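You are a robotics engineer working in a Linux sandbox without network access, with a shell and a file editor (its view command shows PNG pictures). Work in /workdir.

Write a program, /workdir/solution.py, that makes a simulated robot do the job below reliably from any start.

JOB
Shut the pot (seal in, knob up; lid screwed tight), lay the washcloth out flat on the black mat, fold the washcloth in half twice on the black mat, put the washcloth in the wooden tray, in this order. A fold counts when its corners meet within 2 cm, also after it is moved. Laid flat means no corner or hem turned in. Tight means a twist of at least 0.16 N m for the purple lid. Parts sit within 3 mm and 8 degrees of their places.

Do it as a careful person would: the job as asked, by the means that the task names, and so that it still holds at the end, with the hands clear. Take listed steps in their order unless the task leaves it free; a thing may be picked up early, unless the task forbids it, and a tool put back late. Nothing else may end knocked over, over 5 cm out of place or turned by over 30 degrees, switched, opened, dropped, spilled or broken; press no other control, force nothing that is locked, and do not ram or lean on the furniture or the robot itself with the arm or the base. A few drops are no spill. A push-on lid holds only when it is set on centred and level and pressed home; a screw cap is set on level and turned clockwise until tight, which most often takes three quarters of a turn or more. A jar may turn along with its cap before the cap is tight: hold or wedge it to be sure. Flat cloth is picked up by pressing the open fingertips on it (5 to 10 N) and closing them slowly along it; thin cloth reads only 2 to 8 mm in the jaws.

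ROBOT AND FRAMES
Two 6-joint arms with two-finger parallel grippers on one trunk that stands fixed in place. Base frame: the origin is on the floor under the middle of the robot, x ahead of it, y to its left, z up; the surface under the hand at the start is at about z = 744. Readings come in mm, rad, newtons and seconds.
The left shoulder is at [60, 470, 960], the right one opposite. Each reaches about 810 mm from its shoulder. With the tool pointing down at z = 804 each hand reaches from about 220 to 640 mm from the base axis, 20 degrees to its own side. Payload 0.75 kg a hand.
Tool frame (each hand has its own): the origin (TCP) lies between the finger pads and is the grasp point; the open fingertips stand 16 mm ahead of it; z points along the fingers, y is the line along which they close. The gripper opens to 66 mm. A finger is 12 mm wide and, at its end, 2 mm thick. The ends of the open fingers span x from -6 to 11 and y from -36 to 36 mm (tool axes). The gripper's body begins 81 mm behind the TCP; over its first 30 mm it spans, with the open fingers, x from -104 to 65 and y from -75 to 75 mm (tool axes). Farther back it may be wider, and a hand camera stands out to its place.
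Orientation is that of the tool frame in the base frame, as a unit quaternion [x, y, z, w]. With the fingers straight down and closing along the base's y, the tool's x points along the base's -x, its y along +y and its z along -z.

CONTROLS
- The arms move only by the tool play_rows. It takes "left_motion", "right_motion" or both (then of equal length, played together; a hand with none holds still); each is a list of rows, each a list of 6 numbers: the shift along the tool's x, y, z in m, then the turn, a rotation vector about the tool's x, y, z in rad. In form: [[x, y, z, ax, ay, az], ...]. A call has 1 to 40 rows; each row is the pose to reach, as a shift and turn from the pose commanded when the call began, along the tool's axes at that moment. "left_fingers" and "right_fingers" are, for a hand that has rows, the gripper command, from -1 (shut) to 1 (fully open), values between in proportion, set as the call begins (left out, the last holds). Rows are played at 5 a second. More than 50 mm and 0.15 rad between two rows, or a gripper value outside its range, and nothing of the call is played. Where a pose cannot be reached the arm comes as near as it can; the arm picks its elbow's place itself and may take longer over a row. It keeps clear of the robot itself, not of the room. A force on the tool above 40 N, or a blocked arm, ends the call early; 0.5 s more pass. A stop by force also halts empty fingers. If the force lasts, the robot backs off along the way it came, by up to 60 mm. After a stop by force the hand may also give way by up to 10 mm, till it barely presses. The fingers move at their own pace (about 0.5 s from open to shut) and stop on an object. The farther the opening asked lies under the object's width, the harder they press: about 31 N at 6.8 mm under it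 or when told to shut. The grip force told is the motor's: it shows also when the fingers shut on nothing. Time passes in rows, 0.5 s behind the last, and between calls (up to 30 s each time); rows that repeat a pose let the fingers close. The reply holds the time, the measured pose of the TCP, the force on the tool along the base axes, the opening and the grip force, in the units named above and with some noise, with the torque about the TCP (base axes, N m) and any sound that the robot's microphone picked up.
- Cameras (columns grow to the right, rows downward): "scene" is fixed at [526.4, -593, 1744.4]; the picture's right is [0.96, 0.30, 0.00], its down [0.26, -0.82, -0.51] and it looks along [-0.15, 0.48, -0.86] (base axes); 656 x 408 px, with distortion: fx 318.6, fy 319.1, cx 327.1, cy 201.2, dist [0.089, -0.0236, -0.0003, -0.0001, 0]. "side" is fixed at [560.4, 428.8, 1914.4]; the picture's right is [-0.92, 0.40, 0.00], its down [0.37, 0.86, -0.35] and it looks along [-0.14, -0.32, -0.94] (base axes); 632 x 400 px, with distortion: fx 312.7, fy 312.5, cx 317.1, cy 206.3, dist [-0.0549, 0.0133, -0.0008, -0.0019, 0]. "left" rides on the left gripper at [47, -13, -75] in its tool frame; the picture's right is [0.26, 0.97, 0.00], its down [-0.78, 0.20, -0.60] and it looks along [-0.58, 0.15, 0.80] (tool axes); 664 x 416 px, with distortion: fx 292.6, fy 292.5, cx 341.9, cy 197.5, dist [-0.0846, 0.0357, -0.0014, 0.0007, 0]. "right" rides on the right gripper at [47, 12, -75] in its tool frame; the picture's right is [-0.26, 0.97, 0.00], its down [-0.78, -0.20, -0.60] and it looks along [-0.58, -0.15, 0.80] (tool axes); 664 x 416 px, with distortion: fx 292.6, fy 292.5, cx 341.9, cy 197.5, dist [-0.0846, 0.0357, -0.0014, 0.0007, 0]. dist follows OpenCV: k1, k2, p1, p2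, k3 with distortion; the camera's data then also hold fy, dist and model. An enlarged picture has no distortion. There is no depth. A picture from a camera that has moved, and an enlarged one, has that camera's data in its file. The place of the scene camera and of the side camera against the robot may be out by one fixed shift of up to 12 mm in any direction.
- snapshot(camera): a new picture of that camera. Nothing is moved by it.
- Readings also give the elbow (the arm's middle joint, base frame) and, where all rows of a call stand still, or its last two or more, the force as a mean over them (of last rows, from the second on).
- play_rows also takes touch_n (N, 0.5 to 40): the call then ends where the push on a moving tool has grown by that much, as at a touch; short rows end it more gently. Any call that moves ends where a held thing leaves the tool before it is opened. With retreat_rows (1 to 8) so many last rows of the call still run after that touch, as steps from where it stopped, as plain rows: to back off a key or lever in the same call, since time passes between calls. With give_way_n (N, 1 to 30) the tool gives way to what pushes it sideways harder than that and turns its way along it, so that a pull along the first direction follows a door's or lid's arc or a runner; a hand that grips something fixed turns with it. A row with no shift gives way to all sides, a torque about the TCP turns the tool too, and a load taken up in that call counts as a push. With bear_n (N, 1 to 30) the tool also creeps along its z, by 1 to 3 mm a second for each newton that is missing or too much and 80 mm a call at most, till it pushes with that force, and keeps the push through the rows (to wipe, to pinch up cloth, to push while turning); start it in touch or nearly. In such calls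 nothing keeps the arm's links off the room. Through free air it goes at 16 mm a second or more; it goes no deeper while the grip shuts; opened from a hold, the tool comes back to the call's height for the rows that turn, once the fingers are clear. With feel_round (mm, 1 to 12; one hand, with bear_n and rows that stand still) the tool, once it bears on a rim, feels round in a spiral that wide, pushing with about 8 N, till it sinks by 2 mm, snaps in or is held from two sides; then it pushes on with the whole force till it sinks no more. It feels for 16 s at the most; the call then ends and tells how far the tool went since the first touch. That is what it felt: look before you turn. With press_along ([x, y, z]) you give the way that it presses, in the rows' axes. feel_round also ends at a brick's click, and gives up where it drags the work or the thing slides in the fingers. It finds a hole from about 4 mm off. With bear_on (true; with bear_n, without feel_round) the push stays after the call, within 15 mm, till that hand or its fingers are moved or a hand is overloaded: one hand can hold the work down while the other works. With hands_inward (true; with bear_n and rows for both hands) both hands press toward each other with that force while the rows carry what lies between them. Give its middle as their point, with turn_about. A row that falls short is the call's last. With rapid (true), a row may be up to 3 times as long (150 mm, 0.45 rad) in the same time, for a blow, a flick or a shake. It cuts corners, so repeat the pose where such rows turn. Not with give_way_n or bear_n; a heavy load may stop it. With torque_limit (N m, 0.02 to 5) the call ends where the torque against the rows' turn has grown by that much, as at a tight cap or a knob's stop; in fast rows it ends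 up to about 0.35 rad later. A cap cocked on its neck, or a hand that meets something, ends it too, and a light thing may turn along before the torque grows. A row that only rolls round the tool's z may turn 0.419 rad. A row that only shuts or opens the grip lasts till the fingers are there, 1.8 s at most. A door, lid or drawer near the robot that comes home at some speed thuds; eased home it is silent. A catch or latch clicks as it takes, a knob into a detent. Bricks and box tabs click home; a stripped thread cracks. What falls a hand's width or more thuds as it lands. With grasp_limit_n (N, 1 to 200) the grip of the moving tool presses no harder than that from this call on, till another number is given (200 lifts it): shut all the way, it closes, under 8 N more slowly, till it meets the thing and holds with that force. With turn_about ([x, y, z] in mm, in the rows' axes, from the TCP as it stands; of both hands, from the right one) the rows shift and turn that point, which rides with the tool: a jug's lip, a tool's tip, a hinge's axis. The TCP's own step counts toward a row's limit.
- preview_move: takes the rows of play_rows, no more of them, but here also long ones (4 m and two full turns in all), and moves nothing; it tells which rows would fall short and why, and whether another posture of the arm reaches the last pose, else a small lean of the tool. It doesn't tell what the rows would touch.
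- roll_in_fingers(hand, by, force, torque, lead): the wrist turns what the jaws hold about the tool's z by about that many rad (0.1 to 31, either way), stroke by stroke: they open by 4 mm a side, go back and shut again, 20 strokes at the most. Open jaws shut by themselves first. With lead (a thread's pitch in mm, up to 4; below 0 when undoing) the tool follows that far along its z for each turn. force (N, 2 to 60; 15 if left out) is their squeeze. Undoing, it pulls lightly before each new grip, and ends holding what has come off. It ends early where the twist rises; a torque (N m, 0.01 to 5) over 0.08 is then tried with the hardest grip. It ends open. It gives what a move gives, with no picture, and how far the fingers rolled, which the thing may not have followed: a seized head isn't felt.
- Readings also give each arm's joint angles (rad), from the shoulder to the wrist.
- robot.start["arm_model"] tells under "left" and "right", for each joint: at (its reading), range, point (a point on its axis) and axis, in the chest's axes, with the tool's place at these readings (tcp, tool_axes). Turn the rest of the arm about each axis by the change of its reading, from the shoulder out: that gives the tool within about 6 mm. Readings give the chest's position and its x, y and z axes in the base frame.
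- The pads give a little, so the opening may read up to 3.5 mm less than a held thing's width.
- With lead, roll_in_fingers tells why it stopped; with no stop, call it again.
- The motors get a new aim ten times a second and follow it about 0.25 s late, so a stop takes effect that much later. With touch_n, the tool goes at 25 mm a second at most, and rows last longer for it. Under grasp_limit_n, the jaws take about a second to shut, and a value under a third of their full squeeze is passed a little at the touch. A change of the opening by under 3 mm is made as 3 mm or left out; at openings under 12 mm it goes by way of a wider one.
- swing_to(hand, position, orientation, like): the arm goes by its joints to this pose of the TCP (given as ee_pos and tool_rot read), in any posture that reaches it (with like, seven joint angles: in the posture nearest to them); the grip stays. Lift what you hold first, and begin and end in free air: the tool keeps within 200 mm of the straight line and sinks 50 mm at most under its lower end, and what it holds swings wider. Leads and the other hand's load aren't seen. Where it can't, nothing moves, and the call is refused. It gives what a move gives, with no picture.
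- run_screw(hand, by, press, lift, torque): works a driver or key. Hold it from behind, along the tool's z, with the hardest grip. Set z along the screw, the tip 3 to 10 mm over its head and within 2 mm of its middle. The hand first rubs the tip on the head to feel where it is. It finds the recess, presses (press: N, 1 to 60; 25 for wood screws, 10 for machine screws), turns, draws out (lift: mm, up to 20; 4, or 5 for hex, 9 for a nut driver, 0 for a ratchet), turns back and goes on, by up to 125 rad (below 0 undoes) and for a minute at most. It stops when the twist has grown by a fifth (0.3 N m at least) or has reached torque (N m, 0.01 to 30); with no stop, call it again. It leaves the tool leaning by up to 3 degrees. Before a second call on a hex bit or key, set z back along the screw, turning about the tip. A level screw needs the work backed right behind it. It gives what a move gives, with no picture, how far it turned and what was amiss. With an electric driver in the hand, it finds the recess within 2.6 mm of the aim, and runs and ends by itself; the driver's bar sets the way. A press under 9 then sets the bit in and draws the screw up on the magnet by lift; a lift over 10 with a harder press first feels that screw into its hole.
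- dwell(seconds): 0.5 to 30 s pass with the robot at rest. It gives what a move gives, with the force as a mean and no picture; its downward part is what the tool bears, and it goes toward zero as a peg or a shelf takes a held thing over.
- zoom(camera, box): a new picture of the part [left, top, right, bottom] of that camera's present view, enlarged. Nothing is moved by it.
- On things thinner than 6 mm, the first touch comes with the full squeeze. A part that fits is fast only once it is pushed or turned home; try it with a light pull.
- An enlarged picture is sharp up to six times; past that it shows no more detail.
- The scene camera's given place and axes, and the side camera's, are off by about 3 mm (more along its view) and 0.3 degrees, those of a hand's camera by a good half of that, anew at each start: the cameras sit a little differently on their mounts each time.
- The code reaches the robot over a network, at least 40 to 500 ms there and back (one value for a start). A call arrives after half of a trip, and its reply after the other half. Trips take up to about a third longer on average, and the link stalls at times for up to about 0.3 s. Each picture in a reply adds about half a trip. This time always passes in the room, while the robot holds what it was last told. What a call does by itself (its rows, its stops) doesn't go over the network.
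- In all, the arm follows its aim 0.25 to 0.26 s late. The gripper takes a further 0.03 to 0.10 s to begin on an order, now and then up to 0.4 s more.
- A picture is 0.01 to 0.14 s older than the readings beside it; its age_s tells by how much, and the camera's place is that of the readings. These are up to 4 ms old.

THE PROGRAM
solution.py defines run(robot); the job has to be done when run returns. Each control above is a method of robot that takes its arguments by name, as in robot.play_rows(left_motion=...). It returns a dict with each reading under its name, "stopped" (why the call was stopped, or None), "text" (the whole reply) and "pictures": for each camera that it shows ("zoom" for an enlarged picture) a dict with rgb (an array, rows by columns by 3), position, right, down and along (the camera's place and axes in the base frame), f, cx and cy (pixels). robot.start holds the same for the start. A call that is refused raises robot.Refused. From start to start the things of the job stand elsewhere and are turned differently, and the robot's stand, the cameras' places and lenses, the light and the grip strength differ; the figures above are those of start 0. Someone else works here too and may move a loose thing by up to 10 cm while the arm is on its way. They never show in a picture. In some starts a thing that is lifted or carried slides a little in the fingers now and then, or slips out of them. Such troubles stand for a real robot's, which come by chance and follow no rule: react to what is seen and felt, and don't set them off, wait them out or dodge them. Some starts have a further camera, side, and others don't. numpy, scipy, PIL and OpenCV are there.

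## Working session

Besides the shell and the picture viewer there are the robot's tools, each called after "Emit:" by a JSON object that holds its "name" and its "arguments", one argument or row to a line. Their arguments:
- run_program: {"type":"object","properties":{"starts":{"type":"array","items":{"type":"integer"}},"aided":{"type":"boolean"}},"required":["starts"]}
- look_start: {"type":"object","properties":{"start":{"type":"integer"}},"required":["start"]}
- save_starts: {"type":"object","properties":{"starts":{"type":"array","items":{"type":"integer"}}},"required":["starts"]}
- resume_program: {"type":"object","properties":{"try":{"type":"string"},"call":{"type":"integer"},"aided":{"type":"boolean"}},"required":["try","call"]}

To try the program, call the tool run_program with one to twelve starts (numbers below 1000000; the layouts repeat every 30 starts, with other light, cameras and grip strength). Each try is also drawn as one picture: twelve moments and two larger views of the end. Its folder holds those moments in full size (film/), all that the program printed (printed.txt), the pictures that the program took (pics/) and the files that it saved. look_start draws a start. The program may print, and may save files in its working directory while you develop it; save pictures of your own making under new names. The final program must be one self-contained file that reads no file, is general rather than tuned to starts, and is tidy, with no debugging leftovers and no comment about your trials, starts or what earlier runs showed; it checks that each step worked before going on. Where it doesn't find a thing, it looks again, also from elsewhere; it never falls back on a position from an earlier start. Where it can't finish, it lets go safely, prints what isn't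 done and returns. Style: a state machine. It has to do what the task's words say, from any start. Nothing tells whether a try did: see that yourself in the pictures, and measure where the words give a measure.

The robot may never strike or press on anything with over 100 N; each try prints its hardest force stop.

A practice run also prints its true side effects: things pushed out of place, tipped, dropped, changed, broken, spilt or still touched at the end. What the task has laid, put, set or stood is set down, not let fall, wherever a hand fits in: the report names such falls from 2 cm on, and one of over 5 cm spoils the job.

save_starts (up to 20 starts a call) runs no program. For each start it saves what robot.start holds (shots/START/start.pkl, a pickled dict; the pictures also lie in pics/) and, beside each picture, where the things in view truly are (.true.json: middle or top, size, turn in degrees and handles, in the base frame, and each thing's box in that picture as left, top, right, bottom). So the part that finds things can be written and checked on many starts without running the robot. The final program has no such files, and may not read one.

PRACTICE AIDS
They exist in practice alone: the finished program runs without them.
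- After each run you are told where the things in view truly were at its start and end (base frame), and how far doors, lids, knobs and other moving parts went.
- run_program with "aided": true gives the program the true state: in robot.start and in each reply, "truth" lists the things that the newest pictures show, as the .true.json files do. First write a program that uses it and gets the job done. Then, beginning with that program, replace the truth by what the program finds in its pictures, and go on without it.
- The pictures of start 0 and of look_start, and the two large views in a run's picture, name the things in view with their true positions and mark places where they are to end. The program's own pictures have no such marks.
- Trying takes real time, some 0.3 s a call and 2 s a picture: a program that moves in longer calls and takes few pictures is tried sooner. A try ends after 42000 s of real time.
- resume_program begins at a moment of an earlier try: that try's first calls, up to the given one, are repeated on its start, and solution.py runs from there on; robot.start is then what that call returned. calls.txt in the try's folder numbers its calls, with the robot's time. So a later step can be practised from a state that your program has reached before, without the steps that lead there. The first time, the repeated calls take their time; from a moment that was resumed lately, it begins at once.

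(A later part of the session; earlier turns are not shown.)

```bash
cd /workdir && cat src/75_cloth.py
```

```text
class ClothWork:
    """Spreads, folds and stows the cloth."""

    LEFTWARDS = np.pi / 2
    NEARER, RIGHTWARDS = np.array([-1.0, 0.0]), np.array([0.0, -1.0])
    # The upper half is laid a little beyond the lower: that lifts the fold, so that a finger gets under it.
    OVERLAP = np.array([10.5, -1.0])
    # How far apart the corners of a fold may lie.
    FOLD_TOLERANCE = 20.0

    def __init__(self, rig, mat, pot):
        self.rig, self.mat, self.pot = rig, mat, pot
        self.hands = Hands(rig)
        self.left, self.right = self.hands.both
        self.lead, self.helper = self.hands.both
        self.view = self.sheet = self.hem = self.tail = self.tail_place = self.tray = self.top = self.slip = None
        self.hanging, self.misses, self.leeway = 0.0, 0, 0.0
        self.tried = []

    def see(self, cameras, centre, half, z=CLOTH_Z):
        """The cloth round centre, as these cameras show it from where they are."""
        plan = Plan(centre, half, 1.0 if np.max(half) < 160 else 1.5)
        box = at_height(plan.xy[::10, ::10].reshape(-1, 2), z)
        view = ClothView(plan, [self.rig.look_at(camera, box) for camera in cameras], z)
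        log_cloth(self.rig)  # DEV
        return view

    def watch(self, hands, centre, half, z=CLOTH_Z):
        """The cloth round centre, seen from above by these hands and by the scene camera."""
        arms = [hand.arm for hand in hands]
        self.rig.move({arm: [lifted(arm, 860), halfway(arm, lifted(arm, 860), watch_pose(arm, centre)),
                             watch_pose(arm, centre)] for arm in arms},
                      speed=200, rest=2, openings={arm: FULL_OPENING for arm in arms})
        view = self.see([arm.name for arm in arms] + ["scene"], centre, half, z)
        if not view.found:
            raise Trouble("the cloth is not where it was")
        return view

    def locate(self):
        """Where the cloth lies, roughly."""
        park(self.rig)
        scene = self.rig.look("scene")
        self.mat = find_mat(scene) or self.mat
        plan = Plan(self.mat.place([30, 0]), [280, 620], 3)
        view = ClothView(plan, [scene])
        for arm, side in ((self.rig.left, 380), (self.rig.right, -380), (self.rig.left, 0)):
            if not view.found:
                self.rig.move({arm: watch_pose(arm, self.mat.place([0, side]))}, speed=200, rest=2)
                view = ClothView(plan, [self.rig.look(arm.name)])
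        if not view.found:
            raise Trouble("the cloth was not found")
        return view.middle

    def look(self, centre=None, half=260):
        centre = self.locate() if centre is None else centre
        hands = [hand for hand in self.hands.both if hand.arm.side * centre[1] > -200]
        self.view = self.watch(hands, centre, half)
        self.sheet = Sheet(self.view)

    def floor(self, spot):
        """The height of what the cloth lies on at this spot, over the mat's."""
        if self.tray is not None and (np.abs(self.tray.local(spot.place)) < TRAY_HALF).all():
            return TRAY_FLOOR_Z - MAT_Z
        on_mat = any(self.mat.holds(spot.place + depth * spot.inward, -3) for depth in (-8, Hand.SCOOP_DEPTH))
        return 0.0 if on_mat else TABLE_Z - MAT_Z

    def has_room(self, spot):
        """Whether fingers at this spot keep clear of the pot and of the tray's walls."""
        by_wall = self.tray is not None and -24 < (np.abs(self.tray.local(spot.place)) - TRAY_HALF).max() < TRAY_WALL + 28
        return not by_wall and length(spot.place - self.pot[:2]) > 75

    def look_closely(self, spots, plan, z=CLOTH_Z):
        """Brings each hand over its spot, as plan(hand, spot) tells; returns the spots as they show from there."""
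        self.hands.hover({hand: plan(hand, spot) for hand, spot in spots.items()})
        seen = {}
        for hand, spot in spots.items():
            view = self.see([hand.arm.name], spot.place + 20 * spot.inward, 80, z)
            seen[hand] = spot.seen_in(view) if view.found else None
            if seen[hand] is None:
                raise Trouble("from close by the cloth does not look as it did")
            log("  close look", hand.arm.name, spot.place, seen[hand].place - spot.place, "err", corner_error(self.rig, seen[hand].place))  # DEV
        return seen

    def take(self, spots, plan, z=CLOTH_Z, thickness=0.3):
        """Pinches each hand's spot as plan(hand, spot) tells, till the jaws hold this thickness.

        Returns the spots as they showed from close by."""
        spots, empty = dict(spots), list(spots)
        for self.misses in range(3):
            spots.update(self.look_closely({hand: spots[hand] for hand in empty}, plan, z))
            self.hands.pinch({hand: plan(hand, spots[hand]) for hand in empty})
            empty = [hand for hand in empty if hand.arm.opening <= thickness]
            if not empty:
                self.misses = 0
                return spots
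            self.hands.release(empty)
        self.misses = 0
        raise Trouble("the fingers got no hold of the cloth")

    def take_tip(self, hand, corner, way):
        """Scoops a corner by as little as will hold, since a deep scoop may double its tip over."""
        def plan(hand, corner):
            depth = (Hand.TIP_DEPTH, Hand.FULL_DEPTH, Hand.FULL_DEPTH + 7)[self.misses]
            return hand.plan_scoop(corner.tip, self.floor(corner), (way,), depth)

        return self.take({hand: corner}, plan)[hand]

    def edges(self):
        """Places to pick the cloth up by. Best is a hem beside a corner: it then hangs with one corner lowest."""
        view, choices = self.view, []
        for corner in view.true_corners:
            for way, run in zip((1, -1), corner.hems):
                if run >= 54:
                    distance = min(run - 12, 78)
                    choices.append((400 + 50 * corner.score + distance, Edge(corner.view, corner.index + way * distance // 2)))
        for index in range(0, len(view.outline), 8):
            beside = view.along(index, np.arange(-24, 25, 4))
            if view.clear[index] and all(length(corner.place - beside[6]) > 50 for corner in view.corners):
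                choices.append((length(beside[6] - view.middle) - 12 * fit_line(beside)[2], Edge(view, index)))
        return [edge for _, edge in sorted(choices, key=lambda choice: -choice[0])
                if self.has_room(edge) and all(length(edge.place - place) > 25 for place in self.tried[-3:])]

    def pick_up(self):
        """Takes the cloth by an edge, with the hand that leans least for it, and lifts it clear."""
        def plan(hand, edge):
            return hand.plan_scoop(edge, self.floor(edge), depth=Hand.FULL_DEPTH + 4 * self.misses)

        for edge in self.edges():
            pinches = {hand: plan(hand, edge) for hand in self.hands.both}
            leans = {hand: length(pinch.stance[4:]) for hand, pinch in pinches.items() if pinch is not None}
            if leans:
                break
        else:
            raise Trouble("the cloth is out of reach")
        self.tried.append(edge.place)
        self.lead, self.helper = self.hands.both[::1 if min(leans, key=leans.get) is self.left else -1]
        park(self.rig, [self.helper.arm])
        self.take({self.lead: edge}, plan)
        self.hands.carry([self.hands.raised([self.lead], 60),
                          {self.lead: stance(self.view.middle, 400, self.lead.stance[3])}], 180)

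    def trail(self):
        """Lets the cloth hang and drags it over the mat, so that its lowest corner trails flat before the other hand.

        Returns whether it hung long enough to be stretched between that corner and the hand."""
        hand, eye, side = self.lead, self.helper.arm, self.lead.arm.side
        x, y = self.mat.centre
        place = np.array([x - 110, y / 2 + side * 60])
        self.hands.carry([{hand: stance(place, 450, hand.arm.azimuth(place))}], 180)
        self.rig.move({eye: aim_pose(eye, eye.shoulder + [230, side * 40, -10], hand.place - 260 * UP)}, speed=200, rest=2)
        self.hanging = hanging = hanging_length(self.rig.look(eye.name), hand.place)
        log("HANG", hand.arm.name, self.hanging, hang_truth(self.rig, hand.place))  # DEV
        if hanging < 120:
            raise Trouble("the cloth does not hang from the hand")
        park(self.rig, [eye])
        self.tail_place = np.array([np.clip(x - 140, 350, 420), np.clip(-side * 60, y - 110, y + 110)])
        way = heading(side * np.arcsin(min((170 + side * (y - self.tail_place[1])) / 360, 0.7)))

        def dragged(distance, z):
            return {hand: stance(self.tail_place + distance * way, z, hand.stance[3])}

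        self.hands.carry([dragged(-130, hanging + 30)], 180, rest=3)
        self.hands.carry([dragged(10, hanging - 45), dragged(hanging - 50, 90), dragged(hanging - 10, 20)])
        return hanging > 285

    def stretch(self):
        """Takes the trailing corner too and drags the cloth sideways on, so that a neighbouring corner trails."""
        head, hands = self.lead.place[:2], self.hands
        view = self.watch([self.helper], 0.8 * self.tail_place + 0.2 * head, 190)
        ends = [corner for corner in view.true_corners + view.corners + [SheetCorner(view, unit(self.tail_place - head))]
                if length(corner.place - head) > np.linalg.norm(view.outline - head, axis=1).max() - 20]
        if not ends:
            raise Trouble("no corner trails")
        self.tail = self.take_tip(self.helper, ends[0], self.lead.arm.side)
        span = self.left.stance[:2] - self.right.stance[:2]
        width, turned = max(length(span), self.hanging - 20), self.LEFTWARDS - bearing(span)
        yaws = {self.lead: self.lead.stance[3] + turned, self.helper: self.helper.stance[3]}
        x, y = np.clip(self.mat.centre[0] - 220, 265, 330), self.mat.centre[1] - 5

        def dragged(distance, z):
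            return {hand: stance([x + distance, y + hand.arm.side * width / 2], z, yaw) for hand, yaw in yaws.items()}

        hands.carry([hands.raised(yaws, 180), dragged(0, 280)], rest=4)
        hands.carry([dragged(120, 185), dragged(300, 70), dragged(340, 20)])
        hands.release([self.lead])

    def take_neighbour(self):
        """Takes the corner that now trails; the stripes tell which hem joins it to the one that is held."""
        held, side = self.helper.place[:2], self.lead.arm.side
        view = self.watch([self.lead], held + [-170, side * 150], 200)
        corners = [corner for corner in view.true_corners + view.corners + [SheetCorner(view, self.NEARER)]
                   if 190 < length(corner.place - held) < 310 and (corner.legs @ unit(held - corner.place)).max() > 0.75]
        if not corners:
            raise Trouble("no second corner trails")
        corner = min(corners, key=lambda corner: corner.place[0] - 60 * corner.score + 20 * isinstance(corner, SheetCorner))
        corner = self.take_tip(self.lead, corner, -side)
        leg = corner.leg_along(held - corner.place)
        tail_leg = self.tail.striped if leg == corner.striped else 1 - self.tail.striped
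        self.hem = Hem({self.lead: corner, self.helper: self.tail},
                       {self.lead: corner.legs[leg], self.helper: self.tail.legs[tail_leg]})

    def take_hem(self, likeliest):
        """Takes the hem of a nearly open cloth that is likeliest to mend it, or else the opposite one.

        Returns False if none is within reach."""
        def way(hand, corner):
            return corner.leg_along(hand.arm.side * (b.place - a.place))

        def plan(hand, corner):
            spot = corner.beside(way(hand, corner))
            turn_of_hand = -np.sign(across(hand.arm.side * (b.place - a.place)) @ corner.inward)
            lean_apart = max(CLOTH_SIDE - 8 - length(a.place - b.place), 0.0) / 160
            return hand.plan_scoop(spot, self.floor(spot), (turn_of_hand,), Hand.SCOOP_DEPTH + 3 * self.misses, pitch=lean_apart)

        def cost(pair):
            a, b = pair
            return nearness * (a.place[0] + b.place[0]) + 0.02 * (b.place[1] - a.place[1]) + sum(c.score < 0.45 for c in pair) * 3

        sheet = self.sheet
        square = sheet.measures(CLOTH_SIDE, CLOTH_SIDE, 25, 20, 25)
        far_hem_fine = square and max(sheet.bluntness[sheet.far_left], sheet.bluntness[sheet.far_right]) < TURNED_TIP
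        nearness = 0.02 if far_hem_fine == likeliest else -0.02
        corners = sheet.corners if square else self.view.true_corners
        pairs = [(a, b) for a in corners for b in corners
                 if 235 < length(a.place - b.place) < CLOTH_SIDE + 20 and a.place[1] > b.place[1] - 80]
        for a, b in sorted(pairs, key=cost):
            if plan(self.left, a) is not None and plan(self.right, b) is not None:
                taken = self.take({self.left: a, self.right: b}, plan)
                self.hem = Hem(taken, {hand: corner.legs[way(hand, corner)] for hand, corner in taken.items()})
                return True
        return False

    @property
    def flat_place(self):
        """Where the middle of the open cloth is to lie: on the mat, and within both hands' reach."""
        return np.maximum(self.mat.centre - 45, [470, 0])

    def lay(self):
        """Lets the cloth hang by its hem and draws it flat over the mat, towards the robot."""
        hem, (x, y) = self.hem, self.flat_place
        near = x - CLOTH_SIDE / 2 + Hand.SCOOP_DEPTH
        far = min(near + 370, 735)

        def at(x, z, flips=Hem.HANGING):
            return hem.stances(np.array([x, y]), z, self.LEFTWARDS, flips)

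        self.hands.carry([self.hands.raised(self.hands.both, 120), at(x, 310), at(far, 320)], rest=5)
        show_hands(self.rig, "hem", 200)  # DEV
        self.hands.carry([at(far - 10, 280), at(far - 80, 235), at(near + 50, 55, hem.trailing()),
                          at(near, 8, hem.trailing())], 130)
        self.hands.lay_corners(self.hands.both, self.NEARER, 5)
        self.look(self.flat_place, 210)

    def smooth(self, corner, other):
        """Strokes the hem out to this corner, while the second hand holds it down near the other one."""
        hand, holder = self.hands.both[::1 if corner.place[1] > other.place[1] else -1]
        outward = unit(corner.place - other.place)
        inward = across(outward) * np.sign(across(outward) @ corner.inward)
        self.hands.stroke({hand: hand.plan_stroke(corner.place + 8 * inward - 65 * outward, 1.5, 77 * outward, 3.0),
                           holder: holder.plan_stroke(other.place + 25 * inward + 45 * outward, 1.5, -0.1 * outward, 9.0)})

    def groom(self):
        """Strokes a spread cloth flat: unrolls tips that are turned in, smooths the hems and draws out their slack."""
        sheet, hands = self.sheet, self.hands
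        for corners in ((sheet.far_left, sheet.far_right), (sheet.near_left, sheet.near_right)):
            unrolled = {hand: hand.plan_stroke(corner.place + 17 * corner.inward, 3.0, 22 * corner.inward, 4.0)
                        for hand, corner in zip(hands.both, corners) if sheet.bluntness[corner] > TURNED_TIP}
            if unrolled:
                hands.stroke(unrolled)
            slack = CLOTH_SIDE - length(corners[0].place - corners[1].place)
            for corner, other in (corners, corners[::-1]):
                if sheet.bluntness[corner] > RAISED_TIP or slack > (6 if corner.place[0] < sheet.middle[0] else 16):
                    self.smooth(corner, other)
        tugs = {}
        for hand, near, far in ((self.left, sheet.near_left, sheet.far_left), (self.right, sheet.near_right, sheet.far_right)):
            slack, way = CLOTH_SIDE - length(near.place - far.place), unit(near.place - far.place)
            if slack > 10:
                tugs[hand] = hand.plan_stroke(near.place + 16 * near.inward - 5 * way, 1.5, (slack + 4) * way, 3.0)
        if tugs:
            hands.stroke(tugs)
        self.look(self.flat_place, 210)

    @property
    def lies_spread(self):
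        """Whether the cloth lies open on the mat, square to the robot and within both hands' reach."""
        return (self.sheet.measures(CLOTH_SIDE, CLOTH_SIDE, 36, 15, 20) and self.sheet.share > 0.9
                and abs(self.sheet.turn) < 0.3 and self.lies_on_mat and length(self.sheet.middle - self.flat_place) < 75)

    def lies_flat(self, groomed):
        """Whether no corner or hem is turned in. Tips that still stand up after grooming are creased, and stay so."""
        sheet = self.sheet
        share, slack, bluntness = (0.955, 18, TURNED_TIP) if groomed else (0.97, 11, RAISED_TIP)
        return (self.lies_spread and sheet.share > share and sheet.sides.min() > CLOTH_SIDE - slack
                and max(sheet.bluntness.values()) < bluntness)

    @property
    def lies_on_mat(self):
        return all(self.mat.holds(place, -3) for place in self.sheet.places)

    @property
    def lies_halved(self):
        sheet, leeway = self.sheet, self.leeway
        return (sheet.measures(CLOTH_SIDE / 2, CLOTH_SIDE, 13 + leeway, 10 + leeway, 12 + leeway) and abs(sheet.turn) < 0.3
                and max(sheet.bluntness[sheet.far_left], sheet.bluntness[sheet.far_right]) < TURNED_TIP + leeway)

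    @property
    def lies_quartered(self):
        """Whether it is a neat square. Where one half falls short of the other, the side with the four hems grows."""
        leeway = self.leeway
        return self.sheet.measures(CLOTH_SIDE / 2, CLOTH_SIDE / 2, np.array([15, 24, 15, 15]) + 3 * leeway,
                                   np.array([14, 12, 13, 7]) + leeway, 14 + leeway)

    def lay_fold(self, end, way):
        """Lifts the ridge that both hands hold, so that the halves hang together, and draws them along way to end."""
        hands, run = self.hands, 195
        span = self.left.stance[:2] - self.right.stance[:2]
        turned = wrap(bearing(way) - np.pi / 2 - bearing(span), np.pi)
        axis, first = heading(bearing(span) + turned), {hand: hand.stance for hand in hands.both}

        def at(back, z):
            return {hand: stance(end - back * way + hand.arm.side * length(span) / 2 * axis, z, start[3] + turned, start[4:])
                    for hand, start in first.items()}

        hands.carry([hands.raised(first, 60), hands.raised(first, 175), at(run, 175)], 120, rest=4)
        show_hands(self.rig, "hang", 130); rel(self.rig, "hang")  # DEV
        hands.carry([at(run - 10, 135), at(run - 60, 98), at(45, 42), at(0, 14)], 100, rest=2)
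        hands.release(hands.both)

    def fold_once(self):
        """Pinches up the middle of both side hems and lays the fold towards the robot."""
        sheet = self.sheet
        rel(self.rig, "flat")  # DEV
        spots = {self.left: Spot.between(sheet.far_left, sheet.near_left),
                 self.right: Spot.between(sheet.near_right, sheet.far_right)}
        self.take({hand: Spot(spot.place + 2.5 * self.NEARER, spot.inward) for hand, spot in spots.items()},
                  lambda hand, spot: hand.plan_ridge(spot, 12, 1.5, 1))
        end = np.array([max(self.mat.centre[0] - 185, 330), self.mat.centre[1] - 55])
        self.lay_fold(end, self.NEARER)
        self.look(end - 60 * self.NEARER, [140, 210])
        rel(self.rig, "fold1")  # DEV
        if fail_once("fold1"): raise Trouble("test")  # DEV
        if not (self.lies_halved and self.lies_on_mat):
            raise Trouble("the first fold is not neat")

    def stagger(self):
        """Slides the strip's upper layer a little to the right: it will have the longer way round the second fold."""
        sheet, hand = self.sheet, self.right
        along = unit(sheet.far_right.place - sheet.far_left.place)
        place = sheet.far_left.place + 90 * along - 25 * across(along)
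        self.hands.stroke({hand: hand.plan_stroke(place, 3.0, 11 * along, 3.0)})
        self.rig.move({hand.arm: hand.arm.pose.shifted(np.array([-60, -140, 40]))})
        rel(self.rig, "staggered")  # DEV

    def take_end(self):
        """Takes the strip's left end by both corners; returns where its open corner lay."""
        far, near, z = self.left, self.right, CLOTH_Z + CLOTH_THICKNESS

        def plan(hand, corner):
            if hand is far:
                return hand.plan_scoop(corner.beside(corner.leg_along(self.NEARER)), 0.0, (1,))
            spot = corner.beside(corner.leg_along(self.RIGHTWARDS), 16 + 6 * self.misses)
            return hand.plan_scoop(spot, 0.0, (1,), 16 + 2 * self.misses, 1.3)

        open_corner = self.look_closely({far: self.sheet.far_left}, plan, z)[far].place
        self.rig.move({far.arm: within_reach(far.arm, far.arm.pose.shifted(np.array([35, 45, 20])))})
        closed_corner = self.take({near: self.sheet.near_left}, plan, z)[near].place
        span = open_corner - closed_corner
        self.hands.slip_under(far, near, Rectangle(closed_corner, bearing(span)), length(span))
        return Rectangle(open_corner, bearing(span))

    def fold_twice(self):
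        """Lets the strip hang by its left end, trails its tail over the mat, and brings that end back on top of it.

        The strip is turned a little on the way, so that the new fold comes to face the tray."""
        hands, far, near = self.hands, self.left, self.right
        rel(self.rig, "start")  # DEV
        self.stagger()
        start = self.take_end()
        rel(self.rig, "pinched")  # DEV
        first = {hand: hand.stance for hand in hands.both}

        def at(end, back, z, lean=0.45, out=0.0):
            """The held end, this far back from where end has its open corner."""
            rises = {far: 0.0, near: np.interp(z, [13, 60, 160], [5, 0, -12])}
            leans = {far: np.array([0.0, -lean]), near: np.array([0.3, 0.45])}
            return {hand: stance(end.place(start.local(held[:2]) + [out, -back]), z + rises[hand],
                                 held[3] + end.yaw - start.yaw, leans[hand] @ end.axes) for hand, held in first.items()}

        x, y = self.mat.centre - 105
        folded = Rectangle([max(x, 400), max(y, -20, (x - 475) / 2)], 0.25)
        tail, notch = Rectangle(folded.place([CLOTH_SIDE / 4, CLOTH_SIDE / 4]), folded.yaw), 0.0
        hands.carry([at(start, 30, 130), at(tail, -105, 305)], 130, rest=5)
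        rel(self.rig, "hang"); show_hands(self.rig, "hang", 130)  # DEV
        hands.carry([at(tail, -95, 272), at(tail, -25, 228), at(tail, 150, 160)], 110, rest=2)
        hands.carry([at(tail, 130, 138), at(tail, 85, 108, out=10)], 100, rest=2)
        rel(self.rig, "tail")  # DEV
        tail, notch = self.find_tail(tail) or (tail, notch)
        for back, z in ((75, 98), (52, 82)):
            hands.carry([at(tail, back, z, out=18)], 80, rest=2)
            dump('own', np.hstack([self.rig.look(n).rgb for n in (LEFT, RIGHT)]))  # DEV
            seen = self.find_tail(tail)
            if seen is not None:
                tail, notch = seen
                break
        if notch > self.FOLD_TOLERANCE + self.leeway:
            raise Trouble("the corners of the strip's tail do not meet")
        tail = Rectangle(tail.place(self.OVERLAP), tail.yaw)
        hands.carry([at(tail, 45, 62), at(tail, 15, 28, 0.65), at(tail, 0, 13, 0.8)], 80, rest=2)
        rel(self.rig, "placed")  # DEV
        hands.release([near], 20)
        hands.slip_out(far, tail.axes[1])
        self.look(tail.place([-CLOTH_SIDE / 4, -CLOTH_SIDE / 4]), 150)
        rel(self.rig, "fold2"); corner_shots(self, (LEFT, RIGHT), CLOTH_Z + 4)  # DEV
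        if fail_once("fold2"): raise Trouble("test")  # DEV
        if not (self.lies_quartered and self.lies_on_mat):
            raise Trouble("the second fold is not neat")

    def find_tail(self, tail):
        """The open corner of the strip's tail, midway between the tips of its two layers, and how far apart they lie.

        The left hand looks from under the end that it holds; None if the corner does not show."""
        view = self.see([LEFT], tail.place([-15, -15]), 110, CLOTH_Z + CLOTH_THICKNESS)
        corners = [corner for corner in view.corners
                   if length(corner.place - tail.centre) < 75 and corner.inward @ unit(-tail.axes.sum(axis=0)) > 0.75]
        if not corners:
            log("TAIL not seen")  # DEV
            return None
        rough = max(corners, key=lambda corner: corner.place @ tail.axes.sum(axis=0))
        hem, edge = (fit_line(view.along(rough.index, way * np.arange(18, reach, 2)))[1] for way, reach in ((1, 44), (-1, 70)))
        yaw = tail.yaw + np.clip(wrap(bearing(across(edge) - 0.5 * hem) - tail.yaw), -0.15, 0.15)
        near = view.along(rough.index, np.arange(-36, 37, 2))
        outer, inner = (near[np.argmax(near @ heading(yaw + slant))] for slant in (0.3, np.pi / 2 - 0.3))
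        log("TAIL off plan", tail.local((outer + inner) / 2), "turn", np.degrees(wrap(np.array([bearing(across(edge)), bearing(-hem)]) - tail.yaw)), "notch", inner - outer, "at", (outer + inner) / 2)  # DEV
        return Rectangle((outer + inner) / 2, yaw), length(outer - inner)

    def find_tray(self):
        pictures = [self.rig.look("scene")]
        if self.right.pinch is None:
            arm = self.rig.right
            self.rig.move({arm: watch_pose(arm, self.mat.place([20, -380]))}, speed=200, rest=2)
            pictures.append(self.rig.look(arm.name))
        return find_tray(pictures, self.mat)

    def follow_tray(self):
        tray = self.find_tray()
        if tray is not None and length(tray.centre - self.tray.centre) > 20:
            self.tray = tray

    def stow(self):
        """Scoops both plies in the middle of the second fold and draws the cloth, low, over the rim and into the tray."""
        def plan(hand, spot):
            return hand.plan_scoop(spot, 0.0, (-1,), depth + 3 * self.misses, 3, margin=8)

        hand, hands, depth = self.right, self.hands, 17.0
        park(self.rig, [self.rig.left])
        self.tray = self.find_tray()
        if self.tray is None:
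            raise Trouble("the tray was not found")
        spot = self.take({hand: Spot.between(self.sheet.near_right, self.sheet.far_right)}, plan, CLOTH_Z + 3, 2.3)[hand]
        rel(self.rig, "clamped")  # DEV
        first = hand.stance

        def at(back, z):
            along = np.clip(self.tray.local(first[:2])[0], -45, 45)
            return {hand: stance(self.tray.place([along, back + depth - CLOTH_SIDE / 4 - 4]), z, self.tray.yaw)}

        hands.carry([{hand: first + np.r_[-distance * spot.inward, z, 0, 0, 0]} for distance, z in ((5, 15), (40, 42))], 80)
        self.follow_tray()
        hands.carry([at(205, 66), at(130, 66)], 90)
        self.follow_tray()
        hands.carry([at(90, 56), at(35, 35), at(0, 12)], 90, rest=2)
        rel(self.rig, "in tray")  # DEV
        hands.release([hand], 24)

    def look_into_tray(self):
        """Sees how the cloth lies in the tray, and by how much its top layer's tip has slid off the others'."""
        self.view = self.watch([self.right], self.tray.centre, 190, TRAY_FLOOR_Z + 4)
        self.sheet = sheet = Sheet(self.view)
        rel(self.rig, "stowed"); corner_shots(self, (RIGHT,), TRAY_FLOOR_Z + 6)  # DEV
        view = self.see([RIGHT], sheet.middle, 125, TRAY_FLOOR_Z + 6)
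        self.tray = self.find_tray() or self.tray
        if not (view.found and (np.abs(self.tray.local(sheet.places)) < TRAY_HALF + 8).all()):
            raise Trouble("the cloth does not lie within the tray")
        yaw = bearing(sheet.near_left.place - sheet.near_right.place) - self.LEFTWARDS
        corner = Rectangle(view.outline[np.argmax(view.outline @ heading(yaw + 1.15))], yaw)
        self.top = Rectangle(view.top_tip(corner), yaw)
        self.slip = self.top.local(corner.centre)
        log("SLIP", self.slip, "yaw", np.degrees(yaw))  # DEV

    @property
    def top_has_slid(self):
        """A top layer slides round the closed corner, on the way to the tray or as it is pinched."""
        return self.slip @ heading(0.7 * np.pi) > 13

    def tidy(self):
        """Strokes the top layer back over the others."""
        draw = unit(self.slip) @ self.top.axes * min(length(self.slip) - 5, 30)
        self.hands.stroke({self.right: self.right.plan_stroke(self.top.place([-32, -32]), TRAY_FLOOR_Z + 5 - MAT_Z, draw, 3.0)})
```

```bash
cd /workdir && cat src/90_main.py src/dev.py
```

```text
class Job:
    """The state machine. Each state does one step, checks it and returns the next state."""

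    STEPS = ("shut the pot", "lay the washcloth flat", "fold the washcloth twice", "put the washcloth in the tray")
    # For each state: how often it may be entered, and the state to go on with after trouble in it.
    STATES = {
        "survey": (3, "survey"),
        "look_into_pot": (10, "look_into_pot"),
        "insert_seal": (5, "look_into_pot"),
        "press_seal": (7, "look_into_pot"),
        "centre_seal": (4, "look_into_pot"),
        "set_lid_on": (5, "set_lid_on"),
        "turn_lid": (10, "turn_lid"),
        "find_cloth": (20, "find_cloth"),
        "judge_cloth": (60, "find_cloth"),
        "groom": (20, "find_cloth"),
        "trail": (16, "find_cloth"),
        "stretch": (12, "find_cloth"),
        "lay": (12, "find_cloth"),
        "fold_once": (6, "find_cloth"),
        "fold_twice": (6, "find_cloth"),
        "stow": (6, "find_cloth"),
        "look_into_tray": (24, "find_cloth"),
        "tidy": (18, "look_into_tray"),
    }

    def __init__(self, robot):
        self.rig = Rig(robot)
        self.pot = self.cloth = None
        self.entered = dict.fromkeys(self.STATES, 0)
        self.steps_done = 0
        self.seal_is_out = True
        self.lid_turned = 0.0
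        self.mends = self.grooms = self.tidies = 0

    def run(self, state="survey"):
        while state is not None and self.entered[state] < self.STATES[state][0]:
            enter_state(self, state)  # DEV
            self.entered[state] += 1
            try:
                state = getattr(self, state)()
            except Trouble as trouble:
                print(f"{state}: {trouble}")
                note_trouble(self, state, trouble)  # DEV
                self.let_go()
                state = self.STATES[state][1]
        self.let_go()
        park(self.rig)
        left = self.STEPS[self.steps_done:]
        print("Not done: " + "; ".join(left) if left else "Done.")

    def let_go(self):
        """Sets down what the hands hold."""
        try:
            if self.cloth is not None:
                self.cloth.hands.set_down(self.cloth.mat)
            elif self.pot is not None:
                self.pot.put_back()
        except Trouble as trouble:
            print(f"letting go: {trouble}")

    def survey(self):
        rig = self.rig
        mat = find_mat(rig.first["scene"])
        if mat is None:
            park(rig)
            mat = find_mat(rig.look("scene"))
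        if mat is None:
            raise Trouble("the mat was not found")
        note_mat(rig, mat)  # DEV
        if not calibrate_arms(rig, mat):
            raise Trouble("the hands' cameras do not agree on the mat")
        park(rig)
        walls = table_ends([rig.first["scene"], rig.look("scene")], mat) + [5, 22]
        log("walls", walls - mat.centre)  # DEV
        for arm in rig.arms:
            arm.walls = walls
        self.pot = PotWork(rig, mat)
        if PARAMS.get("skip_pot"): return skip_pot(self)  # DEV
        return "look_into_pot"

    def look_into_pot(self):
        return "insert_seal" if self.pot.find_open_pot() or self.seal_is_out else "press_seal"

    def insert_seal(self):
        self.seal_is_out = False
        self.pot.insert_seal()
        return "look_into_pot"

    def press_seal(self):
        """A knob that feels only a little too high is pressed once more and then taken to be home."""
        rise = self.pot.press_seal()
        self.seal_is_out = rise < -4.0
        if rise > 4.6:
            return "centre_seal"
        if self.seal_is_out or rise > 3.2 and self.entered["press_seal"] == 1:
            raise Trouble("the seal is not home")
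        return "set_lid_on"

    def centre_seal(self):
        self.pot.find_open_pot()
        self.pot.centre_seal(self.entered["centre_seal"])
        return "look_into_pot"

    def set_lid_on(self):
        self.pot.find_pot(POT)
        self.pot.set_lid_on()
        return "turn_lid"

    def turn_lid(self):
        turned, resisted = self.pot.turn_lid()
        self.lid_turned += turned
        if not resisted or self.lid_turned < 1.5 * np.pi:
            return "turn_lid"
        self.steps_done = 1
        self.cloth = ClothWork(self.rig, self.pot.mat, self.pot.hover(CAPPED_POT, self.pot.pot))
        return "find_cloth"

    def find_cloth(self):
        self.steps_done = 1
        self.cloth.look()
        return "judge_cloth"

    def judge_cloth(self):
        """Picks the least that will get the cloth flat: stroking it, laying it again by a hem, or starting afresh."""
        cloth = self.cloth
        if cloth.lies_flat(groomed=self.grooms > 0):
            self.steps_done = 2
            return "fold_once"
        if cloth.lies_spread and self.grooms < 2:
            return "groom"
        self.mends += 1
        if self.mends <= 2 and cloth.sheet.share > 0.45 and cloth.take_hem(likeliest=self.mends == 1):
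            return "lay"
        return "trail"

    def groom(self):
        self.grooms += 1
        self.cloth.groom()
        return "judge_cloth"

    def trail(self):
        self.mends = 0
        self.cloth.pick_up()
        if self.cloth.trail():
            return "stretch"
        self.let_go()
        return "find_cloth"

    def stretch(self):
        self.cloth.stretch()
        self.cloth.take_neighbour()
        return "lay"

    def lay(self):
        self.grooms = 0
        self.cloth.lay()
        return "judge_cloth"

    def fold_once(self):
        """Every folding leaves creases, so a later one is judged a little less strictly."""
        self.mends = 0
        self.cloth.leeway = 1.5 * max(self.entered["fold_once"] - 2, 0)
        self.cloth.fold_once()
        return "fold_twice"

    def fold_twice(self):
        self.cloth.fold_twice()
        self.steps_done = 3
        return "stow"

    def stow(self):
        self.tidies = 0
        self.cloth.stow()
        return "look_into_tray"

    def look_into_tray(self):
        cloth = self.cloth
        cloth.look_into_tray()
        if cloth.top_has_slid and self.tidies < 3:
            return "tidy"
        if fail_once("stow"): raise Trouble("test")  # DEV
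        if not cloth.lies_quartered or length(cloth.slip) > cloth.FOLD_TOLERANCE + cloth.leeway:
            raise Trouble("the folds have come apart")
        self.steps_done = 4
        return None

    def tidy(self):
        self.tidies += 1
        self.cloth.tidy()
        return "look_into_tray"


def run(robot):
    return dev_run(robot)  # DEV
    Job(robot).run()
import pickle, time, io, traceback, gzip  # DEV
np.set_printoptions(precision=1, suppress=True, linewidth=220)  # DEV
_DEV = dict(calls=0, t=0.0, truth={}, f=None, quiet=False, t0=time.time())  # DEV
TRUTH = _DEV['truth']  # DEV
def log(*a):  # DEV
    if _DEV['quiet']: print(*a); return  # DEV
    if _DEV['f'] is None: _DEV['f'] = open('log.txt', 'w')  # DEV
    a = [round(float(x), 2) if isinstance(x, (float, np.floating)) else x for x in a]  # DEV
    print('[%d %.0fs]' % (_DEV['calls'], _DEV['t']), *a, file=_DEV['f'], flush=True)  # DEV
def note_reply(control, args, r):  # DEV
    _DEV['reply'] = r; _DEV['calls'] += 1; _DEV['t'] = r.get('time', _DEV['t'])  # DEV
    for t in r.get('truth') or []: TRUTH[t['name']] = t  # DEV
    if r.get('stopped'): log('   stopped:', r['stopped'])  # DEV
    extra = {k: v for k, v in r.items() if not (k in ('stopped', 'text', 'time', 'truth', 'pictures', 'taken', 'arm_model', 'stops so far') or k.startswith(('left_', 'right_', 'chest')) or 'joints allow' in k or 'of its own' in k)}  # DEV
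    if extra: log('   told:', extra)  # DEV
def note_picture(camera, p):  # DEV
    d = {k: v for k, v in vars(p).items() if k not in ('rgb', 'colour', 'hidden')}  # DEV
    d = {k: (v.p, v.R) if isinstance(v, Pose) else v for k, v in d.items()}  # DEV
    p.number = _DEV['calls']  # DEV
    _DEV.setdefault('pics', {})[_DEV['calls']] = dict(d, camera=camera, truth=dict(TRUTH), rgb=cv2.imencode('.jpg', p.rgb, [cv2.IMWRITE_JPEG_QUALITY, 93])[1] if _DEV.get('keep') else None, hidden=cv2.imencode('.png', (p.hidden > .5).astype(np.uint8))[1] if _DEV.get('keep') else None)  # DEV
def keep(name, value):  # DEV
    pickle.dump(value, open(name + '.pkl', 'wb'))  # DEV
def dump(name, rgb):  # DEV
    if not _DEV['quiet']: cv2.imwrite('d%03d_%s.jpg' % (_DEV['calls'], name), np.nan_to_num(rgb).astype(np.uint8)[..., ::-1])  # DEV
def finish_dev():  # DEV
    keep('pics', _DEV.get('pics', {})); keep('lags', _DEV.get('lags', [])); log('real seconds', time.time() - _DEV['t0'])  # DEV
def checkpoint(name, thing):  # DEV
    import copyreg  # DEV
    class P(pickle.Pickler):  # DEV
        def persistent_id(self, o):  # DEV
            if o is _DEV.get('robot'): return 'robot'  # DEV
            if isinstance(o, type) and globals().get(o.__name__) is o and o.__module__ == Pose.__module__: return o.__name__  # DEV
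    f = gzip.open('ck_%s.pkl' % name, 'wb', 1); P(f).dump((thing, _DEV['calls'], dict(TRUTH))); f.close(); log('checkpoint', name)  # DEV
def restore(path):  # DEV
    class U(pickle.Unpickler):  # DEV
        def persistent_load(self, i): return _DEV.get('robot') if i == 'robot' else globals()[i]  # DEV
    thing, _DEV['calls'], t = U(gzip.open(path, 'rb')).load(); TRUTH.update(t)  # DEV
    return thing  # DEV
def dump_view(v, pictures, seen, z):  # DEV
    plan = v.plan; ims = [np.nan_to_num(plan.draw(p, z, p.rgb.astype(np.float32))) * (0.4 + 0.6 * s[..., None]) for p, s in zip(pictures, seen)]  # DEV
    ims = [np.ascontiguousarray(i.astype(np.uint8)) for i in ims]  # DEV
    if v.found:  # DEV
        for im in ims:  # DEV
            cv2.polylines(im, [plan.cell(v.outline).round().astype(np.int32)], True, (255, 0, 0), 1)  # DEV
            for c in v.corners + v.true_corners:  # DEV
                q = plan.cell(c.place).astype(int).tolist(); cv2.circle(im, q, 4, (0, 255, 0) if c.score > .45 else (255, 0, 255), 1)  # DEV
                cv2.putText(im, '%.1f' % c.score, (q[0] + 5, q[1]), 0, .35, (255, 255, 255))  # DEV
        x = plan.cell(v.outline); a = np.maximum(x.min(0).astype(int) - 30, 0); b = x.max(0).astype(int) + 30  # DEV
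        ims = [i[a[1]:b[1], a[0]:b[0]] for i in ims]  # DEV
        log('view area %.2f' % (v.area / 90000), [(c.place.round().astype(int).tolist(), int(np.degrees(c.angle)), round(float(c.score), 1), c.hems) for c in v.true_corners])  # DEV
    v.image = np.hstack(ims); dump('view', v.image)  # DEV
def dump_round(part, picture, foot):  # DEV
    im = picture.rgb.copy()  # DEV
    for r, h in part.circles:  # DEV
        for q in picture.project(foot + r * part.RING + h * UP)[::2]: cv2.circle(im, tuple(q.round().astype(int).tolist()), 1, (0, 255, 0), -1)  # DEV
    _DEV['round'] = im; dump(part.name.replace(' ', '_'), im)  # DEV
def note_lag(arm, lag, end, path, bad):  # DEV
    e = np.linalg.lstsq(arm.jacobian(arm.reading), arm.reading.twist_to(end), rcond=None)[0]  # DEV
    _DEV.setdefault('lags', []).append(dict(n=_DEV['calls'], arm=arm.name, old=arm.lag, new=lag, e=e, rows=len(path), rest=sum(p is path[-1] for p in path) - 1, bad=bool(bad) or bool(arm.strain.any()), p=arm.reading.p, q=_DEV['reply'].get(arm.name + '_joint angles')))  # DEV
PARAMS = {}; F = dict()  # DEV
def fail_once(what):  # DEV
    if what in PARAMS.get('fail_once', ()) and what not in _DEV: _DEV[what] = True; return True  # DEV
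class Halt(Exception): pass  # DEV
def true_corners(rig): return np.array(TRUTH['washcloth']['own_corners']) + rig.off  # DEV
def note_mat(rig, mat): rig.off = np.r_[mat.centre - TRUTH['black mat']['top'][:2], 0] if 'black mat' in TRUTH else np.zeros(3); log('mat', mat.centre, np.degrees(mat.yaw), 'off', rig.off)  # DEV
def corner_error(rig, p):  # DEV
    if 'washcloth' not in TRUTH: return None  # DEV
    d = p - true_corners(rig)[:, :2]; return d[np.argmin(np.linalg.norm(d, axis=1))]  # DEV
def hang_truth(rig, tip):  # DEV
    if 'washcloth' in TRUTH: c = true_corners(rig); return 'true', round(tip[2] - c[:, 2].min()), 'held at', np.sort(np.linalg.norm(c - tip, axis=1)).round()  # DEV
def log_cloth(rig, look=False):  # DEV
    if 'washcloth' not in TRUTH: return  # DEV
    if look: show_hands(rig, 'end', 90)  # DEV
    c = true_corners(rig); t = TRUTH['washcloth']; d = np.linalg.norm(c[:, None] - c, axis=2)  # DEV
    line = ('cloth', (c - [0, 0, MAT_Z]).round(0).astype(int).tolist(), 'open', t['lies_open'], 'top', t['top_z'] - MAT_Z, 'pairs %.0f all %.0f' % (min(max(d[0, 1], d[2, 3]), max(d[0, 3], d[1, 2])), d.max()))  # DEV
    if line != _DEV.get('line'): log(*line)  # DEV
    _DEV['line'] = line  # DEV
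def show_hands(rig, name, half):  # DEV
    if not PARAMS.get('peek'): return  # DEV
    box = np.array([a.pose.tip + [x * half, y * half * .5, z] for a in rig.arms for x in (-1, 1) for y in (-1, 1) for z in (MAT_Z - a.pose.tip[2], 0)])  # DEV
    dump(name, rig.look_at('scene', box).rgb)  # DEV
def peek(rig, arms):  # DEV
    if not PARAMS.get('peek'): return  # DEV
    ims = []  # DEV
    for a in arms:  # DEV
        box = np.array([a.pose.tip + a.pose.R @ [x * 20, y * 32, 0] for x in (-1, 1) for y in (-1, 1)]); ims.append(cv2.resize(rig.look_at(a.name, box).rgb, (332, 208)))  # DEV
    dump('peek', np.hstack(ims)); log_cloth(rig)  # DEV
def rel(rig, what):  # DEV
    if 'washcloth' not in TRUTH or not PARAMS.get('peek'): return  # DEV
    rig.look('scene', [300, 180, 360, 220]); c = true_corners(rig) - [0, 0, MAT_Z]  # DEV
    if not hasattr(rig, 'order') or what == 'flat':  # DEV
        if what != 'flat': return  # DEV
        m = c.mean(0); rig.order = [int(np.argmax((c - m)[:, :2] @ d)) for d in ([1, -1], [-1, -1], [-1, 1], [1, 1])]  # DEV
    c = c[rig.order]; r = lambda v: str(v.round().astype(int).tolist()).replace(' ', ''); d = np.linalg.norm(c[:, None] - c, axis=2)  # DEV
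    if what == 'flat' or d[0, 1] < 80: log('REL', what, *(rig.order if what == 'flat' else ()), 'BR', r(c[0]), 'TR-BR', r(c[1] - c[0]), 'BL', r(c[3]), 'TL-BL', r(c[2] - c[3]), *(('BL-BR', r(c[3] - c[0]), 'ALL %.1f' % d.max(), 'xy %.1f' % np.linalg.norm(c[:, None, :2] - c[:, :2], axis=2).max()) if d.max() < 100 else ()))  # DEV
def shots(rig, name, places, half=45):  # DEV
    if not PARAMS.get('peek'): return  # DEV
    boxes = [np.array([[p[0] + a * half, p[1] + b * half, z] for a in (-1, 1) for b in (-1, 1) for z in (744, 770)]) for p in places]  # DEV
    dump(name, np.hstack([cv2.resize(rig.look_at('scene', box).rgb[:, 120:540], (250, 247)) for box in boxes]))  # DEV
def corner_shots(cloth, cameras, z):  # DEV
    rig = cloth.rig; c = cloth.sheet.far_left; box = at_height(Plan(c.place + 45 * c.inward, 70, 10).xy.reshape(-1, 2), z)  # DEV
    ps = [rig.look_at(camera, box) for camera in cameras]; log('CORNER', [p.number for p in ps], c.place, z)  # DEV
def enter_state(job, state):  # DEV
    log('STATE', state, job.entered[state] + 1)  # DEV
    if state in ('look_into_pot', 'press_seal', 'centre_seal', 'set_lid_on', 'turn_lid') or (state == 'find_cloth' and not job.entered[state]):  # DEV
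        for n in ('body butter pot', 'white seal', 'purple lid'):  # DEV
            if n in TRUTH: t = TRUTH[n]; log('  T', n[-4:], t.get('centre'), 'yaw', t.get('yaw'), 'tilt', t.get('tilt'), t.get('foot_top_z'))  # DEV
    if state in PARAMS.get('halt_at', ()) and _DEV.get('begun') or _DEV['t'] - _DEV['t_first'] > PARAMS.get('halt_time', 1e9): raise Halt(state)  # DEV
    _DEV['begun'] = True  # DEV
    if PARAMS.get('checkpoints') and state not in ('survey', 'look_into_pot', 'press_seal', 'judge_cloth', 'look_into_tray', 'turn_lid'): ck(job, state)  # DEV
def ck(job, state):  # DEV
    r = job.rig.call('dwell', seconds=0.5); name = '%03d_%s' % (_DEV['calls'], state); checkpoint(name, (job, state))  # DEV
    open('ck.idx', 'a').write(repr((name, r['time'], list(r['left_ee_pos']) + list(r['right_ee_pos']))) + '\n')  # DEV
def note_trouble(job, state, trouble):  # DEV
    log('TROUBLE', state, trouble)  # DEV
    if PARAMS.get('peek'): dump('trouble', job.rig.look('scene').rgb); log_cloth(job.rig)  # DEV
    if state in PARAMS.get('halt_trouble', ()): raise Halt(state)  # DEV
def skip_pot(job):  # DEV
    job.cloth = ClothWork(job.rig, job.pot.mat, np.array(TRUTH['body butter pot']['centre']) + job.rig.off); return 'find_cloth'  # DEV
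def variant():  # DEV
    import glob, os  # DEV
    Q = eval(open('/workdir/queue.txt').read())  # DEV
    n = len(set(os.path.basename(d)[:3] for d in glob.glob('/workdir/runs/*') if os.path.basename(d)[:3] >= Q[0] and os.path.exists(d + '/log.txt') and os.path.realpath(d) != os.path.realpath('.')))  # DEV
    log('VAR', n, Q[1 + n]); return Q[1 + n]  # DEV
def dev_run(robot):  # DEV
    import glob, os  # DEV
    _DEV['robot'] = robot; _DEV['keep'] = PARAMS.get('keep', True); s = robot.start; _DEV['t_first'] = s.get('time', 0)  # DEV
    try:  # DEV
        if s.get('time', 0) < 1:  # DEV
            note_reply('start', {}, s); _DEV['calls'] = 0; job, state = Job(robot), 'survey'  # DEV
        else:  # DEV
            here = np.r_[s['left_ee_pos'], s['right_ee_pos']]  # DEV
            found = [(abs(t - s['time']) + np.abs(here - p).max(), os.path.dirname(f) + '/ck_%s.pkl' % n) for f in glob.glob('/workdir/runs/*/ck.idx') for n, t, p in map(eval, open(f))]  # DEV
            job, state = restore(min(found)[1]); _DEV['t'] = s['time']; log('resumed', min(found))  # DEV
        if job.cloth is not None: job.cloth.leeway = getattr(job.cloth, 'leeway', 0)  # DEV
        if PARAMS.get('queue'): PARAMS.update(variant())  # DEV
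        for k, v in PARAMS.items():  # DEV
            if k in F: F[k] = v  # DEV
            if '.' in k: setattr(globals()[k.split('.')[0]], k.split('.')[1], v)  # DEV
        if 'experiment' in globals(): return experiment(job)  # DEV
        job.run(PARAMS.get('state', state)); log('END steps', job.steps_done)  # DEV
    except Halt as h: log('HALT', h)  # DEV
    except Exception: log(traceback.format_exc()); print('EXC')  # DEV
    finally: finish_dev()  # DEV
```

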